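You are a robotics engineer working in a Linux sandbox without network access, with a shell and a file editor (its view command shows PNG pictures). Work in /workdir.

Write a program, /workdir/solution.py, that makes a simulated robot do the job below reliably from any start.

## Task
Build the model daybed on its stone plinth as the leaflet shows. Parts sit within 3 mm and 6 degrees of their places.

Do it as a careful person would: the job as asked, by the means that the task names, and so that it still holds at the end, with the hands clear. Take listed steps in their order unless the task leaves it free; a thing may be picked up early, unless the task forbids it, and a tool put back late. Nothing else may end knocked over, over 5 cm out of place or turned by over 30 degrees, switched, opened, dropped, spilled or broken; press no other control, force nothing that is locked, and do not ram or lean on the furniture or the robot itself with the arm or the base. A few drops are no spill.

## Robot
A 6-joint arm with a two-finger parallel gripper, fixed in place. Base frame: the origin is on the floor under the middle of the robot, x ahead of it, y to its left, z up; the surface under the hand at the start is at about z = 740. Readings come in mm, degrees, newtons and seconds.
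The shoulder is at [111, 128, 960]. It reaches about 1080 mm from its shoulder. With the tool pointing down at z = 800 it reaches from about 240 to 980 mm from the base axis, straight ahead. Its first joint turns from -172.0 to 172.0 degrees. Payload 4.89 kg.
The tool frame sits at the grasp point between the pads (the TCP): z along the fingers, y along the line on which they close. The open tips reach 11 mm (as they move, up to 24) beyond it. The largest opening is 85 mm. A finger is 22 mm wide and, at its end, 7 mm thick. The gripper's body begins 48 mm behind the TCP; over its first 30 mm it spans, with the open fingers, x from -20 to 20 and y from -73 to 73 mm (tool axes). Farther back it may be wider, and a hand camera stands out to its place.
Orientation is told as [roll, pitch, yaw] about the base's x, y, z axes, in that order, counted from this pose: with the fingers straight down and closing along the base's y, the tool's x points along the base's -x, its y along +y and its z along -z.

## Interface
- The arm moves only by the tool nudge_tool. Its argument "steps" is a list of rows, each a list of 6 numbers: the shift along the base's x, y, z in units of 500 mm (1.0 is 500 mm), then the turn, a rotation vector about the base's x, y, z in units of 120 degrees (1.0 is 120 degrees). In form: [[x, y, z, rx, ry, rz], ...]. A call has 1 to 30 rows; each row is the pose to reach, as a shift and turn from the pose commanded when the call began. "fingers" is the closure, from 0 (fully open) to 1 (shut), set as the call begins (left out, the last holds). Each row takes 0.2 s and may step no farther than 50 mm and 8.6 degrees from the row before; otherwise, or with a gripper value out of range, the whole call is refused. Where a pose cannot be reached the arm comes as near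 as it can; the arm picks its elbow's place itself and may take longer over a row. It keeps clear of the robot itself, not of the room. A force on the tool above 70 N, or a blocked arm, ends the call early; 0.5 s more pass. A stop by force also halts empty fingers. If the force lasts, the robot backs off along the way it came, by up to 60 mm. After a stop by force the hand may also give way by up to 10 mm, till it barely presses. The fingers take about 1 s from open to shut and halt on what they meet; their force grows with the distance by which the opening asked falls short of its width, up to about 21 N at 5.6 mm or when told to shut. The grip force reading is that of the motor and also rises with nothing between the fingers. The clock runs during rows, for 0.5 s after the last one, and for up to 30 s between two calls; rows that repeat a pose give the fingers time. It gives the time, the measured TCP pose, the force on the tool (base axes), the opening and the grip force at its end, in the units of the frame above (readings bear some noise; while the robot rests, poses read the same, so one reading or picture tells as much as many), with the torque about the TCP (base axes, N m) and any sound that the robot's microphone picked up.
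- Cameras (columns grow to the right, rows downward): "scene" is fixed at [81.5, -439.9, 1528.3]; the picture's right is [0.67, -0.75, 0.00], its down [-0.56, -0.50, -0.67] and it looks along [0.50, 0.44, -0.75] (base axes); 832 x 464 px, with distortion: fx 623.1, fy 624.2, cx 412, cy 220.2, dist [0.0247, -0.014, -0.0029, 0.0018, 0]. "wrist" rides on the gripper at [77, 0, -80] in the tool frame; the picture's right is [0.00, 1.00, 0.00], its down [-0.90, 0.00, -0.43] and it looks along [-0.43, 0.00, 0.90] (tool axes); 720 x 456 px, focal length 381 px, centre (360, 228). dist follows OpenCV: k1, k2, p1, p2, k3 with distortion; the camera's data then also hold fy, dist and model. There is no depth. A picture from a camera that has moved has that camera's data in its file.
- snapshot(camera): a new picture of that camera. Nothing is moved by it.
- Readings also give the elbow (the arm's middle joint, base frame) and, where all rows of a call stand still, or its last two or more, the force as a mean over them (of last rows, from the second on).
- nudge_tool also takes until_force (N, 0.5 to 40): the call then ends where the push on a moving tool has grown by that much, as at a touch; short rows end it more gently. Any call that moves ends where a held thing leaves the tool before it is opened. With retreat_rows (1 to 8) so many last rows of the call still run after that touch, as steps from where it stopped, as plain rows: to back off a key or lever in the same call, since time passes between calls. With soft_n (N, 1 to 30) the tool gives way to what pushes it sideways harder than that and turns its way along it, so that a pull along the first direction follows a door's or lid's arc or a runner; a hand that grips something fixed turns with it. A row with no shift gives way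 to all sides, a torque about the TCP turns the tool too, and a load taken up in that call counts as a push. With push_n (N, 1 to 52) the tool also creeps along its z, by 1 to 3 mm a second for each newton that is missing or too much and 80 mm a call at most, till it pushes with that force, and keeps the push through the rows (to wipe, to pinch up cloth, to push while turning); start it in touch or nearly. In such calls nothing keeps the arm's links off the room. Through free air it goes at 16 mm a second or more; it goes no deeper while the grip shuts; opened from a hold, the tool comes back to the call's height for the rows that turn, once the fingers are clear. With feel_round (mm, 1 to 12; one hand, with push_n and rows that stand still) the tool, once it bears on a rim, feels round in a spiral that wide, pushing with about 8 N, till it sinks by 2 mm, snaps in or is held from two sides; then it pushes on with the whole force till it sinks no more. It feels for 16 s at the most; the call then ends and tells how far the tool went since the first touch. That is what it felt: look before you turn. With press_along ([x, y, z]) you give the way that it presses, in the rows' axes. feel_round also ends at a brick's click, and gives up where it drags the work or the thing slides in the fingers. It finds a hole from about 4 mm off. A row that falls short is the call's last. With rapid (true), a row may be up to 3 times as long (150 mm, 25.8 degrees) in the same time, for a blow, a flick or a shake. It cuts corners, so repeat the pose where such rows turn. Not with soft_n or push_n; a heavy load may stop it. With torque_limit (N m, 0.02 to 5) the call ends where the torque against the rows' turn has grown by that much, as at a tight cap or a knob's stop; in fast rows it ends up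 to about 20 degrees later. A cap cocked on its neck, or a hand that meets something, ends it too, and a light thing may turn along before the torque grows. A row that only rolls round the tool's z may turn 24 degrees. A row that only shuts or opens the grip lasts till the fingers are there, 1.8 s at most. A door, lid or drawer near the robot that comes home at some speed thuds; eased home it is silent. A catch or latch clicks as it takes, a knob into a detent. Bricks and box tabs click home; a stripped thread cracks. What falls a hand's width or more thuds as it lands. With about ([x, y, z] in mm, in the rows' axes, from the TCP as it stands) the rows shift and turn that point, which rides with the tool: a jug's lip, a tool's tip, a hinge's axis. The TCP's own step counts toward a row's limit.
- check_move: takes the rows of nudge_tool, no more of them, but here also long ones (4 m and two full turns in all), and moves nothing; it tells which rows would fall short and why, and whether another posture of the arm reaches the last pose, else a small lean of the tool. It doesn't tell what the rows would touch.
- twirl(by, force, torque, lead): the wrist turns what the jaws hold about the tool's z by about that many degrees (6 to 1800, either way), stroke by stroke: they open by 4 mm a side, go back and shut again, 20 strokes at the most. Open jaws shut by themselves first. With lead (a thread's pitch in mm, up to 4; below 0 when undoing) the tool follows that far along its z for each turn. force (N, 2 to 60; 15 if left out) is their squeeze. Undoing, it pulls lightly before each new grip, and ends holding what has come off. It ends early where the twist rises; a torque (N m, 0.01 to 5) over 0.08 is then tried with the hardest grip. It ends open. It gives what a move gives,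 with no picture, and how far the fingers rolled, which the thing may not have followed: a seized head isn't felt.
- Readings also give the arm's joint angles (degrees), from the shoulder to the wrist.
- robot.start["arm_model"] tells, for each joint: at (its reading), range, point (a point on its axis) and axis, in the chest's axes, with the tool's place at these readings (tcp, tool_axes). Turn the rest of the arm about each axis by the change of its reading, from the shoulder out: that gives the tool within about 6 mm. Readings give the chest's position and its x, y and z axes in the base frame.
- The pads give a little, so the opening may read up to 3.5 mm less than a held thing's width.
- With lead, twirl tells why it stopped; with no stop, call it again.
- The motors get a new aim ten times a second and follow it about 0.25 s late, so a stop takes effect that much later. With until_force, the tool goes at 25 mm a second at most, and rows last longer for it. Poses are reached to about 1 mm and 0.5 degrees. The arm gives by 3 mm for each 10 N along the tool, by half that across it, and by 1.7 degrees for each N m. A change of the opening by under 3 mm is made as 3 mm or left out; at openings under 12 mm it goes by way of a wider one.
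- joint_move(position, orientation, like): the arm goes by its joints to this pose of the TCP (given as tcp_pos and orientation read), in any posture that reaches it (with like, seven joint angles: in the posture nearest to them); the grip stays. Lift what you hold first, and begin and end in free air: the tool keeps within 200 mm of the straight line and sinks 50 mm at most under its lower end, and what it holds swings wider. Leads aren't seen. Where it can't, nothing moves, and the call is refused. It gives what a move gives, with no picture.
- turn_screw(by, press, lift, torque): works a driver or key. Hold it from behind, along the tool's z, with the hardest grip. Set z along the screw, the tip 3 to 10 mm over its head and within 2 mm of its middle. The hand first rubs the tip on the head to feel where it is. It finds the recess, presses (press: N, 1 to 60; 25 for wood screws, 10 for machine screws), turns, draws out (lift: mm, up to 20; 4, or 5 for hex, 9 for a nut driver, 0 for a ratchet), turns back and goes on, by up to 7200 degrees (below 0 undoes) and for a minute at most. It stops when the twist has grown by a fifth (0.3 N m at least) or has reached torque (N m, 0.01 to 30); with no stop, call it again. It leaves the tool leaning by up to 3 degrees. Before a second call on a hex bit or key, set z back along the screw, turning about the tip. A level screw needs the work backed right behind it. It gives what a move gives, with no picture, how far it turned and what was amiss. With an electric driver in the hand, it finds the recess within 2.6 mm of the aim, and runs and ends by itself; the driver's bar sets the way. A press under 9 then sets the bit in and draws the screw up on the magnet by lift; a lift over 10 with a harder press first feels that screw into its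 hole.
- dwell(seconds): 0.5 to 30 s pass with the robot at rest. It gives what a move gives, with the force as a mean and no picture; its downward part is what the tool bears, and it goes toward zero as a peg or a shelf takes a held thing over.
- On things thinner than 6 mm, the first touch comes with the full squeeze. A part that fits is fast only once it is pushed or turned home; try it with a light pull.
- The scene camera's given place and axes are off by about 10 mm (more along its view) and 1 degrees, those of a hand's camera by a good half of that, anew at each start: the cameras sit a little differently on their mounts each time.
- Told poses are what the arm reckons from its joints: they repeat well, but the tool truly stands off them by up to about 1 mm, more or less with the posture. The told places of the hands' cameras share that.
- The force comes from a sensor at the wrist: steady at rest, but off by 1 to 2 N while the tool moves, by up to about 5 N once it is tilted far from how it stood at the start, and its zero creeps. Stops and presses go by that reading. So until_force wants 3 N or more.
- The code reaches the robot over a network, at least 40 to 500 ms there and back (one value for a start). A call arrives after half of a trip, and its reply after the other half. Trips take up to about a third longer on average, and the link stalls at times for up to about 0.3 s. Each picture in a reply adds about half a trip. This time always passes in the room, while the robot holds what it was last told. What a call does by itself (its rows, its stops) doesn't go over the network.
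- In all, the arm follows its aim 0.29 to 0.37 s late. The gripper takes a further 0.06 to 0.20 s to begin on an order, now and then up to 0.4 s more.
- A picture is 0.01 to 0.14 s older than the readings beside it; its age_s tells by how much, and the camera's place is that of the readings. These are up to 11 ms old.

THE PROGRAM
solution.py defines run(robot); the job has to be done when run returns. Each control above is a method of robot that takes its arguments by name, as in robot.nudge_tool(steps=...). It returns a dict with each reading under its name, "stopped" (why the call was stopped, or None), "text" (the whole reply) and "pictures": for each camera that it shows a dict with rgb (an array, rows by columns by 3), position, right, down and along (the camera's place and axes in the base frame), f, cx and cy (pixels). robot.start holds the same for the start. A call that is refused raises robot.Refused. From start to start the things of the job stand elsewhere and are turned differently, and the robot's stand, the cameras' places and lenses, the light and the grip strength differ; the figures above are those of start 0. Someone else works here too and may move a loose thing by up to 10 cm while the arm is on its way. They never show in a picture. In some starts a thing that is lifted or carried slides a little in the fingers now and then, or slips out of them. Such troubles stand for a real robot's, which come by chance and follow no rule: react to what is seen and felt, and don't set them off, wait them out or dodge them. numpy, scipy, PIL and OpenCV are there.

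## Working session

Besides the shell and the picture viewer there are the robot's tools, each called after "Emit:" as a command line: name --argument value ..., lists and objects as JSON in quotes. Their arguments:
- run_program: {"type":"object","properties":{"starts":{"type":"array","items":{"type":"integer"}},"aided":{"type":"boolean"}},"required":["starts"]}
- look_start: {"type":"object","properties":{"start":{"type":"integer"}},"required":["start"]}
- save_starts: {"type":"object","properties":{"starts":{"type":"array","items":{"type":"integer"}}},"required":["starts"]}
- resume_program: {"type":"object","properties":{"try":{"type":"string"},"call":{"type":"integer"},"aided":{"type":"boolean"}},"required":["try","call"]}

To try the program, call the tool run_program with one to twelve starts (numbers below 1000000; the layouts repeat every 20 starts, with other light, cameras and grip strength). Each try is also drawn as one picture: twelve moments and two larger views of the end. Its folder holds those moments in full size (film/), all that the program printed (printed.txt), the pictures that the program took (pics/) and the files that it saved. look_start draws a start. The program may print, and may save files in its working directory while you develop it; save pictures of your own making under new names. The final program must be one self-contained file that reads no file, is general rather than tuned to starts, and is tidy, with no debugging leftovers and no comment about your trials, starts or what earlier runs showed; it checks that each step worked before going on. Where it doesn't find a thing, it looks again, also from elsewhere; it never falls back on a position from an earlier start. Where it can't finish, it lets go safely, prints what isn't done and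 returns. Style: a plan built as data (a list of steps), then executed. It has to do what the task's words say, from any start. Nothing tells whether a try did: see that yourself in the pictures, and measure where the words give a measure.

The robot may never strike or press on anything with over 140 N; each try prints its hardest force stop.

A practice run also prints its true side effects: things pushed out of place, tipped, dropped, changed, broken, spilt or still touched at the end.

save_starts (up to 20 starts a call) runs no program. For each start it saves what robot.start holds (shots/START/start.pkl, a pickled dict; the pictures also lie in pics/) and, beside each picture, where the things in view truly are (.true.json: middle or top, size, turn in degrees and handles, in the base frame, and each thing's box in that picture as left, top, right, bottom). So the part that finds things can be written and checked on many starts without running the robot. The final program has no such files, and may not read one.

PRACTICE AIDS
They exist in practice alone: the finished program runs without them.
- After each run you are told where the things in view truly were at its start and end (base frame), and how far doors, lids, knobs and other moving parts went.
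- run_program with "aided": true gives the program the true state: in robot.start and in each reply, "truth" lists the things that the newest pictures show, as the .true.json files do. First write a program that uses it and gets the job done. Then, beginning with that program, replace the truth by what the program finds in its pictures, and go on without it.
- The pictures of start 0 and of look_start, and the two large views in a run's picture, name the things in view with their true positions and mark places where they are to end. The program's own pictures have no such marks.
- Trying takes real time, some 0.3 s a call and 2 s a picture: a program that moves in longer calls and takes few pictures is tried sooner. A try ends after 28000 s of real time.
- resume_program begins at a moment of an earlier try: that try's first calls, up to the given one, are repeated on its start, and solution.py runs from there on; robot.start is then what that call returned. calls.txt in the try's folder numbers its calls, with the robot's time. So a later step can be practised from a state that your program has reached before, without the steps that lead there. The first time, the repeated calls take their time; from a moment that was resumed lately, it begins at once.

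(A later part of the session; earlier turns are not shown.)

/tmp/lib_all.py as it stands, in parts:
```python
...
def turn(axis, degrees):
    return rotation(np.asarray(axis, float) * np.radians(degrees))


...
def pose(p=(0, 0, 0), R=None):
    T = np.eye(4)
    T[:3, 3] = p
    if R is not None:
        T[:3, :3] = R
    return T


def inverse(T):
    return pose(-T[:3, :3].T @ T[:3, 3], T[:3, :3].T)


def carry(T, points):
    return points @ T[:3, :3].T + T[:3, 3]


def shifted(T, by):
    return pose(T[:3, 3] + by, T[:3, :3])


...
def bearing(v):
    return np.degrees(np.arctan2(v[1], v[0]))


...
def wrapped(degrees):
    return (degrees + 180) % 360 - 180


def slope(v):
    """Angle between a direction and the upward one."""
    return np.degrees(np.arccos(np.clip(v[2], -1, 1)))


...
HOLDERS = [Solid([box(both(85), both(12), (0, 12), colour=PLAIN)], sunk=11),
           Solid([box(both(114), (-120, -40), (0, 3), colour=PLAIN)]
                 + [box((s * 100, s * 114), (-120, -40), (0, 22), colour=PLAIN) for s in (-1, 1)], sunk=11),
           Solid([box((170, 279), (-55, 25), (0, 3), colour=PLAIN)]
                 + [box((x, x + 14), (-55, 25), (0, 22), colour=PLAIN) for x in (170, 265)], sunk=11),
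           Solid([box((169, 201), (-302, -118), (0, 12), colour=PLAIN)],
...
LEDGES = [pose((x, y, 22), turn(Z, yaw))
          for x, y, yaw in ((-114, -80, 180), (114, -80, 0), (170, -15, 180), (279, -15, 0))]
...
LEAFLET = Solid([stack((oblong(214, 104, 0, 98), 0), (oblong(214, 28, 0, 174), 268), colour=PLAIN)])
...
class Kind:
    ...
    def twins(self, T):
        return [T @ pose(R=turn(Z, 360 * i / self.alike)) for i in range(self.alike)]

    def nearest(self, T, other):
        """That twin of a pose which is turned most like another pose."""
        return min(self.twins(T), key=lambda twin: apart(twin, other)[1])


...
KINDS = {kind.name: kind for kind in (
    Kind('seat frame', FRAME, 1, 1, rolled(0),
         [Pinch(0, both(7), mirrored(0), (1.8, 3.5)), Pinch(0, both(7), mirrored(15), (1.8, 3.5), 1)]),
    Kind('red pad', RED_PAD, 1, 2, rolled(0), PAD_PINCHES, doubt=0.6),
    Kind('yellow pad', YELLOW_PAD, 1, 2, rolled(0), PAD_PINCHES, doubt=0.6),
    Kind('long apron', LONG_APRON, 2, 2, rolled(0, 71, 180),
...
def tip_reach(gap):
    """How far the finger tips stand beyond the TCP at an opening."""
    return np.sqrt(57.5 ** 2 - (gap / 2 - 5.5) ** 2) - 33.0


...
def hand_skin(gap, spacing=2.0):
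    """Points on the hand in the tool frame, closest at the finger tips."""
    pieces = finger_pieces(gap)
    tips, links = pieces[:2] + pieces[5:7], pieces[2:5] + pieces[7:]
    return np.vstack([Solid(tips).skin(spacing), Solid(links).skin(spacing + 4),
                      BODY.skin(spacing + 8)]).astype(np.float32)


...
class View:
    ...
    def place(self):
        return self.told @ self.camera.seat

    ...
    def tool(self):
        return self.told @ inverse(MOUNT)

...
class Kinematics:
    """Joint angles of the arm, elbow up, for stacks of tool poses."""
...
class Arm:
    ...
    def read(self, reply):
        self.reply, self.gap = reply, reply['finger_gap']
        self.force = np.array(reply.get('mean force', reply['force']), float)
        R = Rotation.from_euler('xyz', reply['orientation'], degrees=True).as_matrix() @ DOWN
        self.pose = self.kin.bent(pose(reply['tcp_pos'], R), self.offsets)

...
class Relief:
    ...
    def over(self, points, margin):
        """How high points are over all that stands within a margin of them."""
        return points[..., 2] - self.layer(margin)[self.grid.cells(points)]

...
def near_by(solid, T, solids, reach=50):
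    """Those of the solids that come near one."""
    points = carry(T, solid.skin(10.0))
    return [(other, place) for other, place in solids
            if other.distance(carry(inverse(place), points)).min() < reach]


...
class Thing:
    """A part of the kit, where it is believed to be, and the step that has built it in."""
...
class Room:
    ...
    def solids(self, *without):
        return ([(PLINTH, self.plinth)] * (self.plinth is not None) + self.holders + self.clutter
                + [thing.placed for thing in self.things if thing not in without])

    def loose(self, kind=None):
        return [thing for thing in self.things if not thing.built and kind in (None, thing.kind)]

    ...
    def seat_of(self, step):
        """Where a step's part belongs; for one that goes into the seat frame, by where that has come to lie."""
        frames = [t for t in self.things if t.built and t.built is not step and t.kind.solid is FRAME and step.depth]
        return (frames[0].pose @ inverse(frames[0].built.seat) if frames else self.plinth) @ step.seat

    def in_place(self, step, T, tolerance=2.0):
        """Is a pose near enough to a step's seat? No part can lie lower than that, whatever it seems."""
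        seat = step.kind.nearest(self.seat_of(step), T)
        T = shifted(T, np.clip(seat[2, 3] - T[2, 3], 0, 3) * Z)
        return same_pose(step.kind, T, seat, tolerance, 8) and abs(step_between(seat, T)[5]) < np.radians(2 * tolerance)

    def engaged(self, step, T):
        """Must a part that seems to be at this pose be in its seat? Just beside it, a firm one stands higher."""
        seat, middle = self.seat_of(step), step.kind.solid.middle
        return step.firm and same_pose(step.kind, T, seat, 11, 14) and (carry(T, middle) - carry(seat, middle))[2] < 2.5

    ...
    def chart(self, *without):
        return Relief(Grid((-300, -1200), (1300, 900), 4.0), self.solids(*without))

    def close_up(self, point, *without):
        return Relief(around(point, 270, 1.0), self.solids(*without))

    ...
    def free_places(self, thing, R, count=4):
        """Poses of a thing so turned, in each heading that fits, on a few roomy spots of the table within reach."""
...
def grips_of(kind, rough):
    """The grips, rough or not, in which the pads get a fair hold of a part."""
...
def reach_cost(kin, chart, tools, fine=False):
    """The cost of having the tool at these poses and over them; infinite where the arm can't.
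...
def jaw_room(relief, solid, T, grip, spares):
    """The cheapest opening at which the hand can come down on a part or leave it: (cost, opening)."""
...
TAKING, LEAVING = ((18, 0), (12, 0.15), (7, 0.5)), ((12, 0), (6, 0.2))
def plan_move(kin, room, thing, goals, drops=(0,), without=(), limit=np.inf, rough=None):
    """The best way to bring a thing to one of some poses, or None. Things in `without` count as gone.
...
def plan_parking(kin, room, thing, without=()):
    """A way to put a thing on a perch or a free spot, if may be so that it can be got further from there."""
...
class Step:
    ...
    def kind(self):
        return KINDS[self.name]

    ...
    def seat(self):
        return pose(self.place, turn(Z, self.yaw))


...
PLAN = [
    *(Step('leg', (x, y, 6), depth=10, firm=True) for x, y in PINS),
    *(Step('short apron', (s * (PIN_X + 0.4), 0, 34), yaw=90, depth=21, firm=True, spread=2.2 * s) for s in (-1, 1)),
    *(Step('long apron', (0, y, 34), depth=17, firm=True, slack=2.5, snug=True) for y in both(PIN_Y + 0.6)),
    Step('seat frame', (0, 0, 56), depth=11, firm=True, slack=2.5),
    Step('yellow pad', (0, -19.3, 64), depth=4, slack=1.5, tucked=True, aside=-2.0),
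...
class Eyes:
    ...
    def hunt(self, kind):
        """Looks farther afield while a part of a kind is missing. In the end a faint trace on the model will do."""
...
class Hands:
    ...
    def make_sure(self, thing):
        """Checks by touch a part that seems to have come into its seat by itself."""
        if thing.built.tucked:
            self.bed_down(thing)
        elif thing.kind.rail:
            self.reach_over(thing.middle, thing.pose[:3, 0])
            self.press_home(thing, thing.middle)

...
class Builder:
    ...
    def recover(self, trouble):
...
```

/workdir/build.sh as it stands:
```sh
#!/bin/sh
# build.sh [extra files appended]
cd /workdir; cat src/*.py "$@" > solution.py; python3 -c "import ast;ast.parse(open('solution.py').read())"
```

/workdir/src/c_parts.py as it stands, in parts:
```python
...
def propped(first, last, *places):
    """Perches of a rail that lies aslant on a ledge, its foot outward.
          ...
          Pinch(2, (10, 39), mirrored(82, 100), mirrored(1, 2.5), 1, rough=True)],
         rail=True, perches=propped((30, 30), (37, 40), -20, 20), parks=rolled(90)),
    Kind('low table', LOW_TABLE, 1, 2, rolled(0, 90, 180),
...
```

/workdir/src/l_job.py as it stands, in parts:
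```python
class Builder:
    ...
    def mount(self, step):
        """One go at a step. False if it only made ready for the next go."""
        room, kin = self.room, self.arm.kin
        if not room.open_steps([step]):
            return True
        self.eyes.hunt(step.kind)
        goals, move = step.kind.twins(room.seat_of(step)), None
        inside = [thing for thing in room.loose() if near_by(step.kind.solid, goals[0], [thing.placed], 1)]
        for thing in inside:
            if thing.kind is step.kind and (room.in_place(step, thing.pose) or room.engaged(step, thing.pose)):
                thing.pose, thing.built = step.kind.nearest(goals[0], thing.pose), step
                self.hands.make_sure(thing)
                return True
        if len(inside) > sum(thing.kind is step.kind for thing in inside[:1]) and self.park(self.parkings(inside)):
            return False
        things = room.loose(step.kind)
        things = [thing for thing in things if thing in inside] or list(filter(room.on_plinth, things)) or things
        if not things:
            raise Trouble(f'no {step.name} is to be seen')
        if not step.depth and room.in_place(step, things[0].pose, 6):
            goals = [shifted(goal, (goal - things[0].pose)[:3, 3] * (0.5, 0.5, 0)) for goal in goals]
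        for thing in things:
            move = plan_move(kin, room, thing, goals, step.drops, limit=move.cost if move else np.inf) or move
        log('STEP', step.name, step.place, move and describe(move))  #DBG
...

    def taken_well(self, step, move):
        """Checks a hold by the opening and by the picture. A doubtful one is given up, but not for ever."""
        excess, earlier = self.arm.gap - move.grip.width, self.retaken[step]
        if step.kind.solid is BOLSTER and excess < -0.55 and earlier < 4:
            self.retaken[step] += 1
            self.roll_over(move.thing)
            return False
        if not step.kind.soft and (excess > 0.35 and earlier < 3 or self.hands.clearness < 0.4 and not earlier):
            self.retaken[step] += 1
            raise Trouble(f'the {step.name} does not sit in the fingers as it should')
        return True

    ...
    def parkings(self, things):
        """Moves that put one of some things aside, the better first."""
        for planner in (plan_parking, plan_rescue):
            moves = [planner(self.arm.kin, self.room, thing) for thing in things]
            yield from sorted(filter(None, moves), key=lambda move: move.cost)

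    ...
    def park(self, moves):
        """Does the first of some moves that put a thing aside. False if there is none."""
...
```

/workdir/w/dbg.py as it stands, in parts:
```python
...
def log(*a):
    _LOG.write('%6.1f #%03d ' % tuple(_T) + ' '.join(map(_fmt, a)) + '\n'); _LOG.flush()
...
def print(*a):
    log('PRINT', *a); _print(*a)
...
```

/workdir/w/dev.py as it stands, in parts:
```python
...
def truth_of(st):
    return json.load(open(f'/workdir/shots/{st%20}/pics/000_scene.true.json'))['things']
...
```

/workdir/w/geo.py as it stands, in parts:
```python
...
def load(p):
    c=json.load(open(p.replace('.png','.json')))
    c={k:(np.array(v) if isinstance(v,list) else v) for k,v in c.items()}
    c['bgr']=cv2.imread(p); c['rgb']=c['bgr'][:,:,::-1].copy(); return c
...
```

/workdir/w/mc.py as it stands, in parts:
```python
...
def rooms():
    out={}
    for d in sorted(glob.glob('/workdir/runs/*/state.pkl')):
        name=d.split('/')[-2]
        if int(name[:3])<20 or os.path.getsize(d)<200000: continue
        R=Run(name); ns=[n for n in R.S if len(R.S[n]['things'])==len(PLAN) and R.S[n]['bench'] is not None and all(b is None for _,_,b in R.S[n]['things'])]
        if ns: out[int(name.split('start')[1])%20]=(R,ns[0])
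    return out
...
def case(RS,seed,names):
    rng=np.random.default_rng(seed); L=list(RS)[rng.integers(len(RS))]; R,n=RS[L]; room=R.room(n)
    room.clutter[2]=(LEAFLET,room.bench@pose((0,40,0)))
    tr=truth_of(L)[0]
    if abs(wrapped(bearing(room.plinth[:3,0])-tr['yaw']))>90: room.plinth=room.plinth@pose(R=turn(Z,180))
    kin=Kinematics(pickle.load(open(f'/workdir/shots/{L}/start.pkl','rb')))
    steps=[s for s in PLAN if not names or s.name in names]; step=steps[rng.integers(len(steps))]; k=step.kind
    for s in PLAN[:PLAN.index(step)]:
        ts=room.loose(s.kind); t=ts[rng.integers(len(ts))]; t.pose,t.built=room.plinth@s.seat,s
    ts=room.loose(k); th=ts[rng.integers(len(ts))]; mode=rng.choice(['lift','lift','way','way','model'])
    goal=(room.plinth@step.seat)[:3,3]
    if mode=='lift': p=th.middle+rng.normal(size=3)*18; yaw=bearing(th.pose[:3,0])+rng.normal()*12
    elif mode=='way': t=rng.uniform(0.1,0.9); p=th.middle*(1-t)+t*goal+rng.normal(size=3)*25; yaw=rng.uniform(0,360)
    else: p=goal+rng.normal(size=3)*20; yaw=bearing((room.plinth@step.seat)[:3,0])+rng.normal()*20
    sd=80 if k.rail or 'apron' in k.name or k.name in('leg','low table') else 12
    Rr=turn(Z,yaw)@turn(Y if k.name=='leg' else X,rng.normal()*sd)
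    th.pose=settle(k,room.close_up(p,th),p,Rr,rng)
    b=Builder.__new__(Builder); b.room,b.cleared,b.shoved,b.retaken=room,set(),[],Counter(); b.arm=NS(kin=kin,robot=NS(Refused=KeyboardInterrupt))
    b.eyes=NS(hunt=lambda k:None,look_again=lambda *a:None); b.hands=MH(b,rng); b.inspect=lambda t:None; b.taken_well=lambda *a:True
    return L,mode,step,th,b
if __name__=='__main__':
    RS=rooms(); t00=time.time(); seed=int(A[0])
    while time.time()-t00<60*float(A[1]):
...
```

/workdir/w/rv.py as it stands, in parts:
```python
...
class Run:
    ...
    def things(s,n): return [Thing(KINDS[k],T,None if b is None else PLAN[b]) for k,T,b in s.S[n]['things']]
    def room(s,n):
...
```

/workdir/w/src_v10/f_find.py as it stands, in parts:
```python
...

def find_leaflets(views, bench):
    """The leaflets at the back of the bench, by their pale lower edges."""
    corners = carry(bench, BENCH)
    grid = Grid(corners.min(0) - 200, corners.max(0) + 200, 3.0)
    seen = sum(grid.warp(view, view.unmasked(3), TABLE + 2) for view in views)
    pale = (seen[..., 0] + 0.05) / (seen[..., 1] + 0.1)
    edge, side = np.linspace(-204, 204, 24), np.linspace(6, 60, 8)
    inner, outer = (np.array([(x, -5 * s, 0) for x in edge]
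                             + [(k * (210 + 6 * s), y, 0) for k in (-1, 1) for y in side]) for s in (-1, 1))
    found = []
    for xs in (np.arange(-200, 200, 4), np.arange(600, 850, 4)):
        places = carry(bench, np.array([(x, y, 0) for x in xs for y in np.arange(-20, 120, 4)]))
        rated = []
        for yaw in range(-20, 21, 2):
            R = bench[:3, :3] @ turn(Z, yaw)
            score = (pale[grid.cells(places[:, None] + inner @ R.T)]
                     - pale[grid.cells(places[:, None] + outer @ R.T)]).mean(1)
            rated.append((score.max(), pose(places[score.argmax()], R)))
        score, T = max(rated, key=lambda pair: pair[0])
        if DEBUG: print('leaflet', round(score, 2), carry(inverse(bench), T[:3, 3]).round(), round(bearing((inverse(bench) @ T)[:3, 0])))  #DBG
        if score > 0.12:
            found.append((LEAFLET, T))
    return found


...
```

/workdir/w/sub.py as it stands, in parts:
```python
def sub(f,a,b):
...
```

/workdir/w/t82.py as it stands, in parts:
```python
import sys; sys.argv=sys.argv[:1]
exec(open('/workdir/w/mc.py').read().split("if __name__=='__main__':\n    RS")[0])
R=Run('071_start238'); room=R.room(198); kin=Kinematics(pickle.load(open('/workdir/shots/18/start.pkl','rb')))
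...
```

```bash
cd /workdir && cat > w/t83.py <<'E'
import sys; sys.argv=sys.argv[:1]
exec(open('/workdir/w/mc.py').read().split("if __name__=='__main__':\n    RS")[0])
def describe(m):
    a, b = m.thing.pose @ m.grip.tool, m.goal @ m.grip.tool
    tip = m.grip.tool[:3, 3] + tip_reach(m.grip.width) * m.grip.tool[:3, 2]
    return f"cost {m.cost:.1f} w{m.grip.width:.0f} tip{tip.round().astype(int).tolist()} tilt {slope(-a[:3,2]):.0f}/{slope(-b[:3,2]):.0f} gaps {m.take_gap}/{m.leave_gap} drop {m.drop} goal up {slope(m.goal[:3,2]):.0f}"
RS=rooms()
for L in sorted(RS)[::2]:
  for step in PLAN[-3:]:
    R,n=RS[L]; room=R.room(n); room.clutter[2]=(LEAFLET,room.bench@pose((0,40,0)))
    tr=truth_of(L)[0]
    if abs(wrapped(bearing(room.plinth[:3,0])-tr['yaw']))>90: room.plinth=room.plinth@pose(R=turn(Z,180))
    kin=Kinematics(pickle.load(open(f'/workdir/shots/{L}/start.pkl','rb')))
    for s in PLAN[:PLAN.index(step)]:
        t=room.loose(s.kind)[0]; t.pose,t.built=room.plinth@s.seat,s
    th=room.loose(step.kind)[0]; th.pose=shifted(room.plinth@step.seat,7*Z)
    t0=time.time(); m=plan_parking(kin,room,th)
    print(L,step.name,step.place[0],m and describe(m),'%.0fs'%(time.time()-t0),flush=True)
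E
timeout 550 python3 w/t83.py
```

```text
0 backrest 0 None 3s
0 armrest -106 cost 6.4 w8 tip[33, 0, 30] tilt 0/60 gaps 26/20 drop 0 goal up 60 5s
0 armrest 106 cost 6.4 w8 tip[33, 0, 30] tilt 0/60 gaps 26/20 drop 0 goal up 60 1s
2 backrest 0 None 0s
2 armrest -106 cost 6.4 w8 tip[33, 0, 30] tilt 0/60 gaps 26/20 drop 0 goal up 60 2s
2 armrest 106 cost 6.4 w8 tip[33, 0, 30] tilt 0/60 gaps 26/20 drop 0 goal up 60 1s
4 backrest 0 None 0s
4 armrest -106 cost 6.4 w8 tip[33, 0, 30] tilt 0/60 gaps 26/20 drop 0 goal up 60 1s
4 armrest 106 cost 6.4 w8 tip[33, 0, 30] tilt 0/60 gaps 26/20 drop 0 goal up 60 2s
6 backrest 0 None 1s
6 armrest -106 cost 6.4 w8 tip[33, 0, 30] tilt 0/60 gaps 26/20 drop 0 goal up 60 2s
6 armrest 106 cost 6.4 w8 tip[33, 0, 30] tilt 0/60 gaps 26/20 drop 0 goal up 60 2s
8 backrest 0 cost 5.3 w8 tip[45, 0, 24] tilt 0/60 gaps 26/20 drop 0 goal up 60 1s
8 armrest -106 cost 6.2 w8 tip[33, 0, 30] tilt 0/60 gaps 26/20 drop 0 goal up 60 2s
8 armrest 106 cost 6.2 w8 tip[33, 0, 30] tilt 0/60 gaps 26/20 drop 0 goal up 60 2s
10 backrest 0 None 1s
10 armrest -106 cost 6.4 w8 tip[33, 0, 30] tilt 0/60 gaps 26/20 drop 0 goal up 60 2s
10 armrest 106 cost 6.4 w8 tip[33, 0, 30] tilt 0/60 gaps 26/20 drop 0 goal up 60 2s
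12 backrest 0 None 0s
12 armrest -106 cost 6.4 w8 tip[33, 0, 30] tilt 0/60 gaps 26/20 drop 0 goal up 60 2s
12 armrest 106 cost 6.4 w8 tip[33, 0, 30] tilt 0/60 gaps 26/20 drop 0 goal up 60 1s
14 backrest 0 None 1s
14 armrest -106 cost 6.4 w8 tip[33, 0, 30] tilt 0/60 gaps 26/20 drop 0 goal up 60 1s
14 armrest 106 cost 6.4 w8 tip[33, 0, 30] tilt 0/60 gaps 26/20 drop 0 goal up 60 2s
16 backrest 0 None 0s
16 armrest -106 cost 6.4 w8 tip[33, 0, 30] tilt 0/60 gaps 26/20 drop 0 goal up 60 1s
16 armrest 106 cost 6.4 w8 tip[33, 0, 30] tilt 0/60 gaps 26/20 drop 0 goal up 60 1s
18 backrest 0 cost 6.1 w8 tip[45, 0, 24] tilt 10/60 gaps 26/20 drop 0 goal up 60 2s
18 armrest -106 cost 6.4 w8 tip[33, 0, 30] tilt 0/60 gaps 26/20 drop 0 goal up 60 3s
18 armrest 106 cost 6.9 w8 tip[33, 0, 30] tilt 10/60 gaps 26/20 drop 0 goal up 60 3s
```

```bash
cd /workdir && python3 - <<'E'
exec(open('w/sub.py').read())
sub('l_job.py',"""        inside = [thing for thing in room.loose() if near_by(step.kind.solid, goals[0], [thing.placed], 1)]
        for thing in inside:
            if thing.kind is step.kind and (room.in_place(step, thing.pose) or room.engaged(step, thing.pose)):
                thing.pose, thing.built = step.kind.nearest(goals[0], thing.pose), step
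                self.hands.make_sure(thing)
                return True
        if len(inside) > sum(thing.kind is step.kind for thing in inside[:1]) and self.park(self.parkings(inside)):
            return False
""","""        inside = [thing for thing in room.loose() if near_by(step.kind.solid, goals[0], [thing.placed], 1)]
        for thing in inside:
            if thing.kind is step.kind and (room.in_place(step, thing.pose) or room.engaged(step, thing.pose)):
                thing.pose, thing.built = step.kind.nearest(goals[0], thing.pose), step
                self.hands.make_sure(thing)
                return True
        if self.clear_seat(step, inside):
            return False
""")
sub('l_job.py',"""    def taken_well(self, step, move):
""","""    def clear_seat(self, step, things):
        \"\"\"Puts aside one of the things that lie in a step's seat. False if none is.

        Its own part may stay; but a rail shows too poorly there to be taken exactly.
        \"\"\"
        if len(things) > sum(thing.kind is step.kind for thing in things[:1]):
            return self.park(self.parkings(things))
        return self.park(plan_parking(self.arm.kin, self.room, thing) for thing in things if thing.kind.rail)

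    def taken_well(self, step, move):
""")
E
python3 w/res.py 071_start243 165 "def PRE(b):" "    t=[t for t in b.room.things if t.built is PLAN[-1]][0]; t.pose,t.built=shifted(t.pose,5.5*Z),None"
```

```text
071_start243 call 487 t 833.6
```

Emit:
resume_program --try "071_start243" --call 497

```text
start 243: the program ran to its end; ended at 1030 s after 102 calls; force stops 0; side effects: none; picture: runs/076_start243/film.png
truly, at the start (base frame, mm): stone plinth middle [626.0, 185.0, 748.0], turned -92.0 degrees; model leg middle [769.0, 17.0, 770.0], turned -104.0 degrees; model leg middle [526.0, -137.0, 770.0], turned 76.0 degrees; model leg middle [724.0, -127.0, 770.0], turned 95.0 degrees; model leg middle [470.0, 140.0, 770.0], turned -146.0 degrees; short apron middle [925.0, -171.0, 751.0], turned -70.0 degrees; long apron middle [750.0, 183.0, 756.0], turned -90.0 degrees; short apron middle [838.0, -49.0, 754.0], turned -149.0 degrees; long apron middle [800.0, 183.0, 756.0], turned -90.0 degrees; seat frame middle [633.0, 412.0, 746.0], turned 3.0 degrees; yellow model pad middle [671.0, 517.0, 746.0], turned 3.0 degrees; red model pad middle [709.0, 586.0, 746.0], turned 176.0 degrees; model backrest middle [855.0, 183.0, 764.0], turned -90.0 degrees; model armrest middle [605.0, -66.0, 760.0], turned 0.0 degrees; model armrest middle [605.0, -112.0, 760.0], turned 0.0 degrees; model bolster middle [729.0, -67.0, 747.0], turned -94.0 degrees
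truly, at the end (base frame, mm): stone plinth middle [626.0, 185.0, 748.0], turned -92.0 degrees; model leg middle [669.0, 80.0, 776.0], turned 179.0 degrees; model leg middle [584.0, 291.0, 776.0], turned 89.0 degrees; model leg middle [579.0, 83.0, 776.0], turned -1.0 degrees; short apron middle [623.0, 81.0, 785.0], turned 179.0 degrees; long apron middle [581.0, 186.0, 785.0], turned 88.0 degrees; seat frame middle [627.0, 186.0, 802.0], turned -91.0 degrees; yellow model pad middle [607.0, 187.0, 810.0], turned 89.0 degrees; red model pad middle [645.0, 186.0, 810.0], turned -91.0 degrees; model backrest middle [674.0, 184.0, 820.0], turned 89.0 degrees; model armrest middle [624.0, 292.0, 816.0], turned -1.0 degrees; model armrest middle [619.0, 80.0, 816.0], turned -1.0 degrees; model bolster middle [629.0, 272.0, 823.0], turned -91.0 degrees; model cushion middle [626.0, 135.0, 823.0], turned 89.0 degrees; model bolster middle [624.0, 99.0, 823.0], turned 89.0 degrees; model cushion middle [628.0, 236.0, 823.0], turned -91.0 degrees
```

```bash
cd /workdir && ./build.sh w/dbg.py && (timeout 500 python3 w/mc.py 9000 6 backrest > w/mc_a.txt 2>&1 &) ; timeout 500 python3 w/mc.py 9500 6 > w/mc_b.txt 2>&1; sleep 20; grep -c ok w/mc_a.txt w/mc_b.txt; grep -v "^ok" w/mc_a.txt w/mc_b.txt | cut -c1-220; head -30 w/mc_a.txt | cut -c1-200
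```

```text
w/mc_a.txt:1
w/mc_b.txt:72
w/mc_a.txt:FAIL 9001 L 12 backrest model plinth [ 3. 44. 90.] yaw 1 up [-0.  -0.4 -0.9] e:backr90 p:backr90 p:backr90 p:backr90 p:backr90 p:backr90 p:backr90 p:backr90 p:backr90 p:backr90 p:backr90 p:backr90 p:backr90 p:
w/mc_a.txt:FAIL 9002 L 8 backrest model plinth [28. 76. 18.] yaw 0 up [-0.  -0.8 -0.6] TROUBLE 7s
w/mc_a.txt:FAIL 9003 L 0 backrest way plinth [-33. 127.  24.] yaw 153 up [ 0. -1.  0.] p:backr90 p:backr90 p:backr90 p:backr90 p:backr90 p:backr90 p:backr90 p:backr90 p:backr90 p:backr90 p:backr90 p:backr90 p:backr90 p:b
w/mc_a.txt:FAIL 9004 L 4 backrest way plinth [11. 98. 80.] yaw -91 up [0.6 0.  0.8] p:backr90 p:backr90 p:backr90 p:backr90 p:backr90 p:backr90 p:backr90 p:backr90 p:backr90 p:backr90 p:backr90 p:backr90 p:backr90 p:back
w/mc_a.txt:FAIL 9005 L 17 backrest model plinth [ 12.  29. 104.] yaw 15 up [-0. -1. -0.] p:backr90 p:backr90 p:backr90 p:backr90 p:backr90 p:backr90 p:backr90 p:backr90 p:backr90 p:backr90 p:backr90 p:backr90 p:backr90 p
w/mc_a.txt:FAIL 9007 L 14 backrest way bench [-26. -46.  36.] yaw -141 up [ 0.   0.2 -1. ] e:backr90 p:backr90 p:backr90 p:backr90 p:backr90 p:backr90 p:backr90 p:backr90 p:backr90 p:backr90 p:backr90 p:backr90 p:backr90
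w/mc_a.txt:FAIL 9008 L 2 backrest way plinth [-16.  81.  14.] yaw 179 up [-0.  -0.8  0.5] e:backr90 p:backr90 p:backr90 p:backr90 p:backr90 p:backr90 p:backr90 p:backr90 p:backr90 p:backr90 p:backr90 p:backr90 p:backr90 
w/mc_a.txt:FAIL 9009 L 7 backrest lift bench [ 13. -28.  21.] yaw 160 up [-0.1  1.   0. ] p:backr90 p:backr90 p:backr90 p:backr90 p:backr90 p:backr90 p:backr90 p:backr90 p:backr90 p:backr90 p:backr90 p:backr90 p:backr90 
w/mc_a.txt:FAIL 9010 L 3 backrest way plinth [ 16. 101.  62.] yaw -141 up [0.4 0.5 0.7] p:backr90 p:backr90 p:backr90 p:backr90 p:backr90 p:backr90 p:backr90 p:backr90 p:backr90 p:backr90 p:backr90 p:backr90 p:backr90 p:
w/mc_a.txt:FAIL 9011 L 6 backrest lift bench [38. -3. 16.] yaw 175 up [ 0. -1.  0.] p:backr90 p:backr90 p:backr90 p:backr90 p:backr90 p:backr90 p:backr90 p:backr90 p:backr90 p:backr90 p:backr90 p:backr90 p:backr90 p:back
w/mc_a.txt:FAIL 9012 L 2 backrest way bench [-20. -84.  18.] yaw -169 up [ 0.1 -1.  -0. ] p:backr90 p:backr90 p:backr90 p:backr90 p:backr90 p:backr90 p:backr90 p:backr90 p:backr90 p:backr90 p:backr90 p:backr90 p:backr90 
w/mc_b.txt:FAIL 9529 L 17 cushion lift bench [238.  72.   6.] yaw -82 up [-0. -0. -1.] TROUBLE 7s
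w/mc_b.txt:FAIL 9547 L 17 backrest way plinth [ 1. 86. 25.] yaw -173 up [-0.1 -0.8  0.5] e:backr90 p:backr90 p:backr90 p:backr90 p:backr90 p:backr90 p:backr90 p:backr90 p:backr90 p:backr90 p:backr90 p:backr90 p:backr90 p
w/mc_b.txt:FAIL 9552 L 19 backrest way plinth [ 21. 140.  12.] yaw -142 up [ 0.1  1.  -0.1] p:backr90 p:backr90 p:backr90 p:backr90 p:backr90 p:backr90 p:backr90 p:backr90 p:backr90 p:backr90 p:backr90 p:backr90 p:backr9
w/mc_b.txt:FAIL 9555 L 3 backrest way plinth [ 16. 145.  45.] yaw 82 up [-0.3 -1.  -0. ] p:backr90 p:backr90 p:backr90 p:backr90 p:backr90 p:backr90 p:backr90 p:backr90 p:backr90 p:backr90 p:backr90 p:backr90 p:backr90 p
w/mc_b.txt:FAIL 9558 L 12 backrest lift bench [ 25. -23.  20.] yaw -165 up [-0.1 -0.9  0.4] e:backr90 p:backr90 p:backr90 p:backr90 p:backr90 p:backr90 p:backr90 p:backr90 p:backr90 p:backr90 p:backr90 p:backr90 p:backr9
w/mc_b.txt:FAIL 9575 L 19 backrest way plinth [-35. 107.  63.] yaw -125 up [ 0.4 -0.7 -0.6] p:backr90 p:backr90 p:backr90 p:backr90 p:backr90 p:backr90 p:backr90 p:backr90 p:backr90 p:backr90 p:backr90 p:backr90 p:backr9
FAIL 9001 L 12 backrest model plinth [ 3. 44. 90.] yaw 1 up [-0.  -0.4 -0.9] e:backr90 p:backr90 p:backr90 p:backr90 p:backr90 p:backr90 p:backr90 p:backr90 p:backr90 p:backr90 p:backr90 p:backr90 p:b
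FAIL 9002 L 8 backrest model plinth [28. 76. 18.] yaw 0 up [-0.  -0.8 -0.6] TROUBLE 7s
FAIL 9003 L 0 backrest way plinth [-33. 127.  24.] yaw 153 up [ 0. -1.  0.] p:backr90 p:backr90 p:backr90 p:backr90 p:backr90 p:backr90 p:backr90 p:backr90 p:backr90 p:backr90 p:backr90 p:backr90 p:ba
FAIL 9004 L 4 backrest way plinth [11. 98. 80.] yaw -91 up [0.6 0.  0.8] p:backr90 p:backr90 p:backr90 p:backr90 p:backr90 p:backr90 p:backr90 p:backr90 p:backr90 p:backr90 p:backr90 p:backr90 p:backr
FAIL 9005 L 17 backrest model plinth [ 12.  29. 104.] yaw 15 up [-0. -1. -0.] p:backr90 p:backr90 p:backr90 p:backr90 p:backr90 p:backr90 p:backr90 p:backr90 p:backr90 p:backr90 p:backr90 p:backr90 p:
ok   9006 L 9 backrest model plinth [ 2. 56. 76.] yaw 5 up [-0.1  0.6  0.8] M4 1s
FAIL 9007 L 14 backrest way bench [-26. -46.  36.] yaw -141 up [ 0.   0.2 -1. ] e:backr90 p:backr90 p:backr90 p:backr90 p:backr90 p:backr90 p:backr90 p:backr90 p:backr90 p:backr90 p:backr90 p:backr90 
FAIL 9008 L 2 backrest way plinth [-16.  81.  14.] yaw 179 up [-0.  -0.8  0.5] e:backr90 p:backr90 p:backr90 p:backr90 p:backr90 p:backr90 p:backr90 p:backr90 p:backr90 p:backr90 p:backr90 p:backr90 p
FAIL 9009 L 7 backrest lift bench [ 13. -28.  21.] yaw 160 up [-0.1  1.   0. ] p:backr90 p:backr90 p:backr90 p:backr90 p:backr90 p:backr90 p:backr90 p:backr90 p:backr90 p:backr90 p:backr90 p:backr90 p
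FAIL 9010 L 3 backrest way plinth [ 16. 101.  62.] yaw -141 up [0.4 0.5 0.7] p:backr90 p:backr90 p:backr90 p:backr90 p:backr90 p:backr90 p:backr90 p:backr90 p:backr90 p:backr90 p:backr90 p:backr90 p:b
FAIL 9011 L 6 backrest lift bench [38. -3. 16.] yaw 175 up [ 0. -1.  0.] p:backr90 p:backr90 p:backr90 p:backr90 p:backr90 p:backr90 p:backr90 p:backr90 p:backr90 p:backr90 p:backr90 p:backr90 p:backr
FAIL 9012 L 2 backrest way bench [-20. -84.  18.] yaw -169 up [ 0.1 -1.  -0. ] p:backr90 p:backr90 p:backr90 p:backr90 p:backr90 p:backr90 p:backr90 p:backr90 p:backr90 p:backr90 p:backr90 p:backr90 p
```

```bash
cd /workdir && grep -n -A9 "^def propped" w/src_v10/c_parts.py; grep -n "perches=propped" w/src_v10/c_parts.py; cat w/t80.py; grep -n "backrest" runs/071_start238/log.txt | grep -v "check" | cut -c1-160 | head -40
```

```text
146:def propped(height, *places):
147-    """Perches of a rail that lies aslant on a ledge, its foot outward; it touches at this height and place."""
148-    flat = np.array([-Y, Z, -X]).T
149-    return [[ledge @ pose(R=turn(Y, angle)) @ pose(4 * Z, flat @ turn(Z, face)) @ pose((-x, 0, -z))
150-             for angle, z in ((30, height), (50, 30.5))] for ledge in LEDGES for face in (0, 180) for x in places]
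151-
152-
153-def teetering(apron, rolls, *places):
154-    """Perches of an apron that lies across its rack, rolled on to one edge of its top board."""
155-    top = Solid(apron.pieces[:1])
177:         rail=True, perches=propped(30, -20, 20), parks=rolled(90)),
193:         rail=True, perches=propped(27, -23), parks=rolled(90, -90)),
import sys; sys.argv=sys.argv[:1]
exec(open('/workdir/w/mc.py').read().split("if __name__=='__main__':\n    RS")[0])
RS=rooms(); k=KINDS['backrest']; step=[s for s in PLAN if s.kind is k][0]
flat=np.array([-Y,Z,-X]).T
for L in sorted(RS):
    R,n=RS[L]; room=R.room(n); kin=Kinematics(pickle.load(open(f'/workdir/shots/{L}/start.pkl','rb')))
    for s in PLAN[:PLAN.index(step)]:
        t=room.loose(s.kind)[0]; t.pose,t.built=room.plinth@s.seat,s
    th=room.loose(k)[0]; seats=k.twins(room.seat_of(step)); out=[]
    for li,ledge in enumerate(LEDGES):
        for x in (-20,20):
            row=''
            for a in (35,38,42,50):
                z=(22+2.5*np.cos(np.radians(a)))/np.sin(np.radians(a))
                T=room.bench@ledge@pose(R=turn(Y,a))@pose(4*Z,flat)@pose((-x,0,-z))
                m=plan_move(kin,room,Thing(k,T),seats,(0,),[th]); row+='%d'%min(m.cost,9) if m else '.'
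            out.append(row)
    print(L,*out,flush=True)
8: 106.0 #028   found backrest [ 664.14 -616.79  764.5 ] 45 tilt 0 0.88
145: 393.8 #068   found backrest [ 663.55 -616.2   764.5 ] 45 tilt 0 0.68
364: 936.4 #155 STEP backrest (0 47 58) from [ 664. -616.  764.] cost 0.3 w8 tip[45, 0, 29] tilt 0/0 gaps 26/20 drop 0.0
383: 952.1 #157   !lost backrest [ 608.12 -461.12  864.2 ] goal [ 508.96 -345.    798.17] gap 0.00
384: 953.8 #157 PRINT Trying again: the backrest is not in the fingers
385: 966.4 #161   found backrest [ 613.34 -550.63  750.87] 96 tilt 87 0.93
387: 966.4 #161 STEP backrest (0 47 58) None
388: 966.4 #161   park backrest from [ 613. -551.  751.] cost 2.2 w35 tip[0, -2, 28] tilt 4/30 gaps 53/47 drop 0
398:1009.3 #168 STEP backrest (0 47 58) from [ 502. -637.  755.] cost 6.0 w8 tip[45, 0, 29] tilt 52/20 gaps 20/20 drop 0.0
417:1027.3 #170   !lost backrest [ 543.2  -376.28  885.44] goal [ 508.96 -345.    798.17] gap 0.00
418:1029.2 #170 PRINT Trying again: the backrest is not in the fingers
420:1041.5 #174   found backrest [ 563.03 -503.32  797.11] 110 tilt 93 0.86
432:1041.5 #174 STEP backrest (0 47 58) None
433:1041.5 #174   park backrest from [ 563. -503.  797.] cost 2.7 w35 tip[0, -2, 28] tilt 8/36 gaps 53/47 drop 0
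442:1091.9 #181 STEP backrest (0 47 58) None
443:1091.9 #181   park backrest from [ 500. -638.  754.] cost 5.2 w35 tip[0, 1, 28] tilt 37/30 gaps 42/47 drop 0
453:1131.4 #188 STEP backrest (0 47 58) None
454:1131.4 #188   park backrest from [ 499. -639.  753.] cost 5.0 w35 tip[0, 1, 28] tilt 35/30 gaps 42/47 drop 0
458:1149.8 #189   !lost backrest [ 499.23 -639.33  813.87] goal [ 492.61 -646.51  750.83] gap 0.00
459:1151.7 #189 PRINT Trying again: the backrest is not in the fingers
462:1165.1 #193   found backrest [ 486.22 -644.19  744.  ] 133 tilt 90 0.98
464:1165.1 #193 STEP backrest (0 47 58) None
465:1165.1 #193 PRINT Trying again: there is no way to take the backrest
469:1196.2 #197 STEP backrest (0 47 58) None
470:1196.2 #197 PRINT Trying again: there is no way to take the backrest
475:1217.7 #201 STEP backrest (0 47 58) None
476:1217.7 #201 PRINT Trying again: there is no way to take the backrest
481:1238.8 #205 STEP backrest (0 47 58) None
482:1238.8 #205 PRINT Trying again: there is no way to take the backrest
486:1263.5 #209 STEP backrest (0 47 58) None
487:1263.5 #209 PRINT Trying again: there is no way to take the backrest
492:1285.2 #213 STEP backrest (0 47 58) None
493:1285.2 #213 PRINT Trying again: there is no way to take the backrest
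498:1307.9 #217 STEP backrest (0 47 58) None
499:1307.9 #217 PRINT Trying again: there is no way to take the backrest
503:1331.2 #221 STEP backrest (0 47 58) None
504:1331.2 #221 PRINT Trying again: there is no way to take the backrest
509:1352.3 #225 STEP backrest (0 47 58) None
510:1352.3 #225 PRINT Trying again: there is no way to take the backrest
515:1374.4 #229 STEP backrest (0 47 58) None
```

```bash
cd /workdir && timeout 560 python3 w/t80.py; grep -h -B0 "STEP backrest" runs/0[3-7]*/log.txt | grep -v "None\|tilt 0/0" | grep "tilt [3-6]" | cut -c1-140 | tail -30
```

```text
0 .443 7664 .645 ..43 ...7 6433 ..43 ..43
1 5443 4433 7443 ..43 .... 7643 ..33 .754
2 .443 7555 .... .543 .... 6533 ..33 ..43
3 .443 .... 7553 .543 .... 6533 ..33 ..43
4 .443 8776 .653 ..43 ...7 6433 ..43 ..43
5 5443 ...8 ...8 ..43 ...7 .543 ..43 .543
6 .443 8665 7543 ..43 .... 6533 ..33 .743
7 5443 .... .... ..43 ...7 8543 ..43 .543
8 5443 4433 7433 ..43 .... 6533 ..33 .743
9 .443 .... .... ..43 .... 8433 ..43 .543
10 5443 .... .633 ..43 .... 6433 ..43 ..43
11 5443 7544 .643 ..43 .... .653 ..33 .654
12 .443 .... .... .543 .... 6533 ..33 ..43
13 5443 5443 .833 ..43 ...7 8543 ..33 .543
14 5443 .... .... ..43 ...7 6433 ..33 .543
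15 .443 7544 7543 ..43 .... 6533 ..33 .743
16 .443 8664 7544 .543 .... 6533 ..33 ..43
17 .443 .... .... ..43 .... .643 ..43 .654
18 5443 6543 .843 ..43 ...7 8543 ..33 .543
19 .443 8775 ...7 ..43 ...7 6433 ..43 .543
 583.5 #118 STEP backrest (0 47 58) from [807.  83. 763.] cost 0.5 w8 tip[45, 0, 24] tilt 4/0 gaps 26/20 drop 0.0
 618.9 #132 STEP backrest (0 47 58) from [956.  31. 763.] cost 0.5 w8 tip[-45, 0, 29] tilt 3/0 gaps 26/20 drop 0.0
1027.8 #199 STEP backrest (0 47 58) from [ 820. -261.  755.] cost 4.2 w8 tip[-45, 0, 29] tilt 48/10 gaps 26/20 drop 0.0
 801.3 #135 STEP backrest (0 47 58) from [907. -17. 762.] cost 0.5 w8 tip[45, 0, 29] tilt 4/0 gaps 26/20 drop 0.0
 590.7 #116 STEP backrest (0 47 58) from [806.  84. 763.] cost 0.5 w8 tip[45, 0, 29] tilt 4/0 gaps 26/20 drop 0.0
 748.9 #144 STEP backrest (0 47 58) from [ 663. -619.  763.] cost 0.5 w8 tip[45, 0, 29] tilt 3/0 gaps 26/20 drop 0.0
 827.0 #157 STEP backrest (0 47 58) from [ 501. -634.  755.] cost 3.9 w8 tip[45, 0, 29] tilt 47/0 gaps 26/20 drop 0.0
 806.1 #146 STEP backrest (0 47 58) from [806.  84. 764.] cost 0.5 w8 tip[45, 0, 24] tilt 3/0 gaps 26/20 drop 0.0
 767.2 #138 STEP backrest (0 47 58) from [805.  84. 764.] cost 0.5 w8 tip[45, 0, 24] tilt 3/0 gaps 26/20 drop 0.0
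1100.4 #218 STEP backrest (0 47 58) from [ 503. -635.  756.] cost 5.0 w8 tip[45, 0, 29] tilt 48/20 gaps 26/20 drop 0.0
 755.0 #152 STEP backrest (0 47 58) from [907. 184. 764.] cost 0.5 w8 tip[45, 0, 29] tilt 3/0 gaps 26/20 drop 0.0
 695.1 #148 STEP backrest (0 47 58) from [ 663. -618.  763.] cost 0.5 w8 tip[45, 0, 29] tilt 3/0 gaps 26/20 drop 0.0
1188.1 #178 STEP backrest (0 47 58) from [ 820. -260.  756.] cost 3.6 w8 tip[45, 0, 24] tilt 45/0 gaps 26/20 drop 0.0
1009.3 #168 STEP backrest (0 47 58) from [ 502. -637.  755.] cost 6.0 w8 tip[45, 0, 29] tilt 52/20 gaps 20/20 drop 0.0
1298.0 #011 STEP backrest (0 47 58) from [ 502. -636.  755.] cost 5.0 w8 tip[45, 0, 24] tilt 49/10 gaps 20/14 drop 0.0
```

```bash
cd /workdir && cat > w/t84.py <<'E'
import sys; A_=sys.argv[1:]; sys.argv=sys.argv[:1]
exec(open('/workdir/w/mc.py').read().split("if __name__=='__main__':\n    RS")[0])
RS=rooms(); k=KINDS['backrest']; step=[s for s in PLAN if s.kind is k][0]
flat=np.array([-Y,Z,-X]).T
for L in sorted(RS)[int(A_[0])::2]:
    R,n=RS[L]; room=R.room(n); kin=Kinematics(pickle.load(open(f'/workdir/shots/{L}/start.pkl','rb')))
    room.clutter[2]=(LEAFLET,room.bench@pose((0,40,0)))
    tr=truth_of(L)[0]
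    if abs(wrapped(bearing(room.plinth[:3,0])-tr['yaw']))>90: room.plinth=room.plinth@pose(R=turn(Z,180))
    for s in PLAN[:PLAN.index(step)]:
        t=room.loose(s.kind)[0]; t.pose,t.built=room.plinth@s.seat,s
    th=room.loose(k)[0]; seats=k.twins(room.seat_of(step)); out=[]
    others=[solid for solid in room.solids(th) if solid[0] not in HOLDERS]
    spots=room.free_places(th,turn(X,90),1)[::3]
    for li,ledge in enumerate(LEDGES):
        for x in (-20,0,20):
            row=''
            for a in (37,42,47):
                z=(22+2.5*np.cos(np.radians(a)))/np.sin(np.radians(a))
                T=room.bench@ledge@pose(R=turn(Y,a))@pose(4*Z,flat)@pose((-x,0,-z))
                m=plan_move(kin,room,Thing(k,T),seats,(0,),[th]); row+='%d'%min(m.cost,9) if m else '.'
            G=[room.bench@ledge@pose(R=turn(Y,30))@pose(4*Z,flat@turn(Z,f))@pose((-x*(1 if f==0 else -1),0,-28)) for f in (0,180)]
            if near_by(k.solid,G[0],others,10): row+='/x'
            else: row+='/%d'%sum(bool(plan_move(kin,room,Thing(k,P),G,(0,5),[th],rough=grips_of(k,True))) for P in spots)
            out.append(row)
        out.append('|')
    print('%2d'%L,len(spots),*out,flush=True)
E
(timeout 560 python3 w/t84.py 0 > w/o0.txt 2>&1 &); timeout 560 python3 w/t84.py 1 > w/o1.txt 2>&1; sleep 15; sort -n w/o0.txt w/o1.txt
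```

```text
 0 4 543/x 654/x 665/x | 645/x .54/x .43/x | .../x 654/x 433/x | .43/4 .54/4 ..5/4 |
 1 4 543/x 554/x 433/4 | 443/4 654/x .44/x | .../x .64/x 643/x | .33/4 .54/4 .65/4 |
 2 4 543/x 654/x 655/x | .../x 654/x .43/x | .../x 754/x 633/x | .33/4 .54/4 ..5/4 |
 3 4 543/x 654/x .../x | 554/x 754/x .43/x | .../x 754/x 633/x | .33/4 .54/4 ..5/4 |
 4 4 543/x 654/x 876/x | 755/x .54/x .43/x | .../x 654/x 433/x | .43/4 .54/4 ..5/4 |
 5 4 543/x 654/x .../x | .../x .55/x .43/x | .../x 654/x 543/x | .43/4 .54/4 .../4 |
 6 4 543/x 654/x 865/x | 744/x .54/x .43/x | .../x 754/x 633/x | .33/4 .54/4 ..5/4 |
 7 4 543/x 654/x .../x | .../x .54/x .43/x | .../x 954/x 643/x | .43/4 .54/4 .../4 |
 8 4 543/x 554/x 433/4 | 633/4 .54/x .43/x | .../x 754/x 633/x | .33/4 .54/4 .65/4 |
 9 4 543/x 654/x .../x | .../x .54/x .43/x | .../x 954/x 533/x | .43/4 .54/4 ..5/4 |
10 4 543/x 654/x .../x | 633/4 .54/x .43/x | .../x 654/x 433/x | .43/4 .54/4 .65/4 |
11 4 543/x 654/x 544/x | .43/4 .54/x .43/x | .../x 974/x 853/x | .33/4 .54/4 .65/4 |
12 4 543/x 654/x .../x | .../x 754/x .43/x | .../x 754/x 633/x | .33/4 .54/4 .../4 |
13 4 543/x 654/x 543/4 | 833/4 .54/x .43/x | .../x 954/x 643/x | .33/4 .54/4 .65/4 |
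14 4 543/x 654/x .../x | .../4 .54/x .43/x | .../x 654/x 433/x | .33/4 .54/4 ..5/4 |
15 4 543/x 654/x 544/4 | 544/4 755/x .43/x | .../x 754/x 633/x | .33/4 .54/4 .65/4 |
16 4 543/x 654/x 665/x | 544/x 654/x .43/x | .../x 754/x 633/x | .33/4 .54/4 ..5/4 |
17 4 543/x 654/x .../x | .../x .54/x .43/x | .../x .74/x 843/x | .43/4 .54/4 ..5/4 |
18 4 543/x 654/x 544/4 | 843/4 .54/x .43/x | .../x 954/x 543/x | .33/4 .54/4 .65/4 |
19 4 543/x 654/x 776/x | ..7/x .54/x .43/x | .../x 654/x 433/x | .43/4 .54/4 ..5/4 |
```

```bash
cd /workdir && cat > w/t85.py <<'E'
import sys; sys.argv=sys.argv[:1]
exec(open('/workdir/w/mc.py').read().split("if __name__=='__main__':\n    RS")[0])
RS=rooms(); k=KINDS['backrest']; step=[s for s in PLAN if s.kind is k][0]
flat=np.array([-Y,Z,-X]).T
for L in (0,3,9):
    R,n=RS[L]; room=R.room(n); kin=Kinematics(pickle.load(open(f'/workdir/shots/{L}/start.pkl','rb')))
    print('leaflets',[(inverse(room.bench)@c[1])[:3,3] for c in room.clutter if c[0] is LEAFLET])
    tr=truth_of(L)[0]
    if abs(wrapped(bearing(room.plinth[:3,0])-tr['yaw']))>90: room.plinth=room.plinth@pose(R=turn(Z,180))
    for s in PLAN[:PLAN.index(step)]:
        t=room.loose(s.kind)[0]; t.pose,t.built=room.plinth@s.seat,s
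    th=room.loose(k)[0]; seats=k.twins(room.seat_of(step))
    for a in (35,37,39,42):
        z=(22+2.5*np.cos(np.radians(a)))/np.sin(np.radians(a))
        T=room.bench@LEDGES[3]@pose(R=turn(Y,a))@pose(4*Z,flat)@pose((20,0,-z))
        grips=grips_of(k,False); tools=np.array([g.tool for g in grips]); chart=room.chart(th)
        c=reach_cost(kin,chart,T@tools); c2=np.min([reach_cost(kin,chart,g@tools,True) for g in seats],0)
        rel=room.close_up(carry(T,k.solid.middle),th)
        ok=np.flatnonzero(np.isfinite(c)); ok2=[i for i in ok if np.isfinite(c2[i])]
        j=[jaw_room(rel,k.solid,T,grips[i],TAKING)[0] for i in ok]
        print(L,a,'reach',len(ok),'both',len(ok2),'room',np.isfinite(j).sum(),'all',sum(np.isfinite(jj) and i in ok2 for jj,i in zip(j,ok)))
        if a==37:
            for i in ok[:40:4]:
                tool=T@grips[i].tool; H=carry(tool,hand_skin(15)); o=rel.over(H,0); w=o.argmin()
                print('   ',(grips[i].tool[:3,3]).round(),'tilt',round(slope(-tool[:3,2])),'c2',c2[i].round(1),'min over',o[w].round(1),'hand pt',hand_skin(15)[w].round(),'bench',carry(inverse(room.bench),H[w]).round())
E
timeout 500 python3 w/t85.py; sed -n 1,171p src/e_arm.py | grep -n -i "finger\|BODY\|tightness" 
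```

```text
leaflets [array([-50.,  50.,   0.])]
0 35 reach 0 both 0 room 0 all 0
0 37 reach 0 both 0 room 0 all 0
0 39 reach 0 both 0 room 0 all 0
0 42 reach 24 both 24 room 8 all 8
leaflets [array([-50.,  50.,   0.])]
3 35 reach 0 both 0 room 0 all 0
3 37 reach 0 both 0 room 0 all 0
3 39 reach 8 both 8 room 4 all 4
3 42 reach 30 both 29 room 18 all 17
leaflets [array([-50.,  50.,   0.])]
9 35 reach 0 both 0 room 0 all 0
9 37 reach 0 both 0 room 0 all 0
9 39 reach 0 both 0 room 0 all 0
9 42 reach 26 both 26 room 4 all 4
83:    """A tool pose whose camera looks toward the yaw; a tilt leans the fingers that way too."""
104:        self.reply, self.gap = reply, reply['finger_gap']
121:            options['fingers'] = 1 - self.opening / 85.3
```

```bash
cd /workdir && python3 - <<'E'
exec(open('w/sub.py').read())
sub('c_parts.py',"propped((30, 30), (37, 40), -20, 20)","propped((30, 30), (42, 35.7), -20, 20)")
E
cat > /tmp/pre.txt <<'E'
def PRE(b):
    room,kin=b.room,b.arm.kin; k=KINDS['backrest']
    for rep in range(3):
        for ang,z,spare in ((30,30,12),(30,27,12),(30,33,12),(30,30,5),(30,27,5),(36,30,5),(36,33,5)):
            try:
                th=room.loose(k)[0]
                G=[room.bench@np.array(p)[0] for p in propped((ang,z),(42,35.7),-20)][2:4]+[room.bench@np.array(p)[0] for p in propped((ang,z),(42,35.7),20)][2:4]
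                others=[s for s in room.solids(th) if s[0] not in HOLDERS]
                G=[T for T in G if not near_by(k.solid,T,others,10)]
                m=plan_move(kin,room,th,G,(0,),rough=grips_of(k,True))
                if not m: log('EXP none',ang,z,spare); continue
                m.leave_gap=min(m.leave_gap,m.grip.width+spare)
                b.park(iter([m])); th=room.loose(k)[0]
                log('EXP',ang,z,spare,m.leave_gap,m.grip.width,'slope',90-slope(th.pose[:3,2]))
            except Trouble as e:
                log('EXP trouble',str(e)); b.recover(e); b.eyes.hunt(k)
    del PLAN[0:]
E
python3 w/res.py 071_start238 164 "$(cat /tmp/pre.txt)"; sed -n 385,400p runs/071_start238/log.txt | cut -c1-150
```

```text
071_start238 call 502 t 986.3
 966.4 #161   found backrest [ 613.34 -550.63  750.87] 96 tilt 87 0.93
 966.4 #161   missing []
 966.4 #161 STEP backrest (0 47 58) None
 966.4 #161   park backrest from [ 613. -551.  751.] cost 2.2 w35 tip[0, -2, 28] tilt 4/30 gaps 53/47 drop 0
 974.7 #162     confirm [0.08 0.31 0.08] 0.01 0.91
 980.4 #162     took short 0.41 error [ 0.12 -0.29  0.5 ] gap 34.80 force [-1.24  0.16  0.22]
 982.1 #163     held [-0.    0.02  0.2   0.   -1.01  0.  ] 0.76 0.86 0.86
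 986.3 #164     held [-0.    0.02  0.14  0.    0.87  0.  ] 0.86 0.89 0.89
 991.0 #164   !stopped stopped in row 7: the force on the tool changed by as much as was asked; the commanded pose now lies on the row's line, as far 
 991.0 #164     set down [ 0.36  0.76 -0.11] [-2.3  1.4  1.8]
1009.3 #168   check armrest [ 311.33 -616.81  760.  ] [-1.23  0.51 -0.63 -0.   -0.   -0.09] 0.96
1009.3 #168   check backrest [ 506.74 -631.97  761.98] [ -2.92  -3.74 -10.74   7.37  -7.64  -0.02] 0.91
1009.3 #168   missing []
1009.3 #168 STEP backrest (0 47 58) from [ 502. -637.  755.] cost 6.0 w8 tip[45, 0, 29] tilt 52/20 gaps 20/20 drop 0.0
1015.4 #169     confirm [-0.09 -0.08  0.02] 0.03 0.79
1021.6 #169     took short -0.02 error [0.32 0.4  0.12] gap 8.10 force [ 0.9  -3.57 -1.52]
```

```bash
cd /workdir && python3 w/res.py 071_start238 161 "$(cat /tmp/pre.txt)"
```

```text
071_start238 call 493 t 966.4
```

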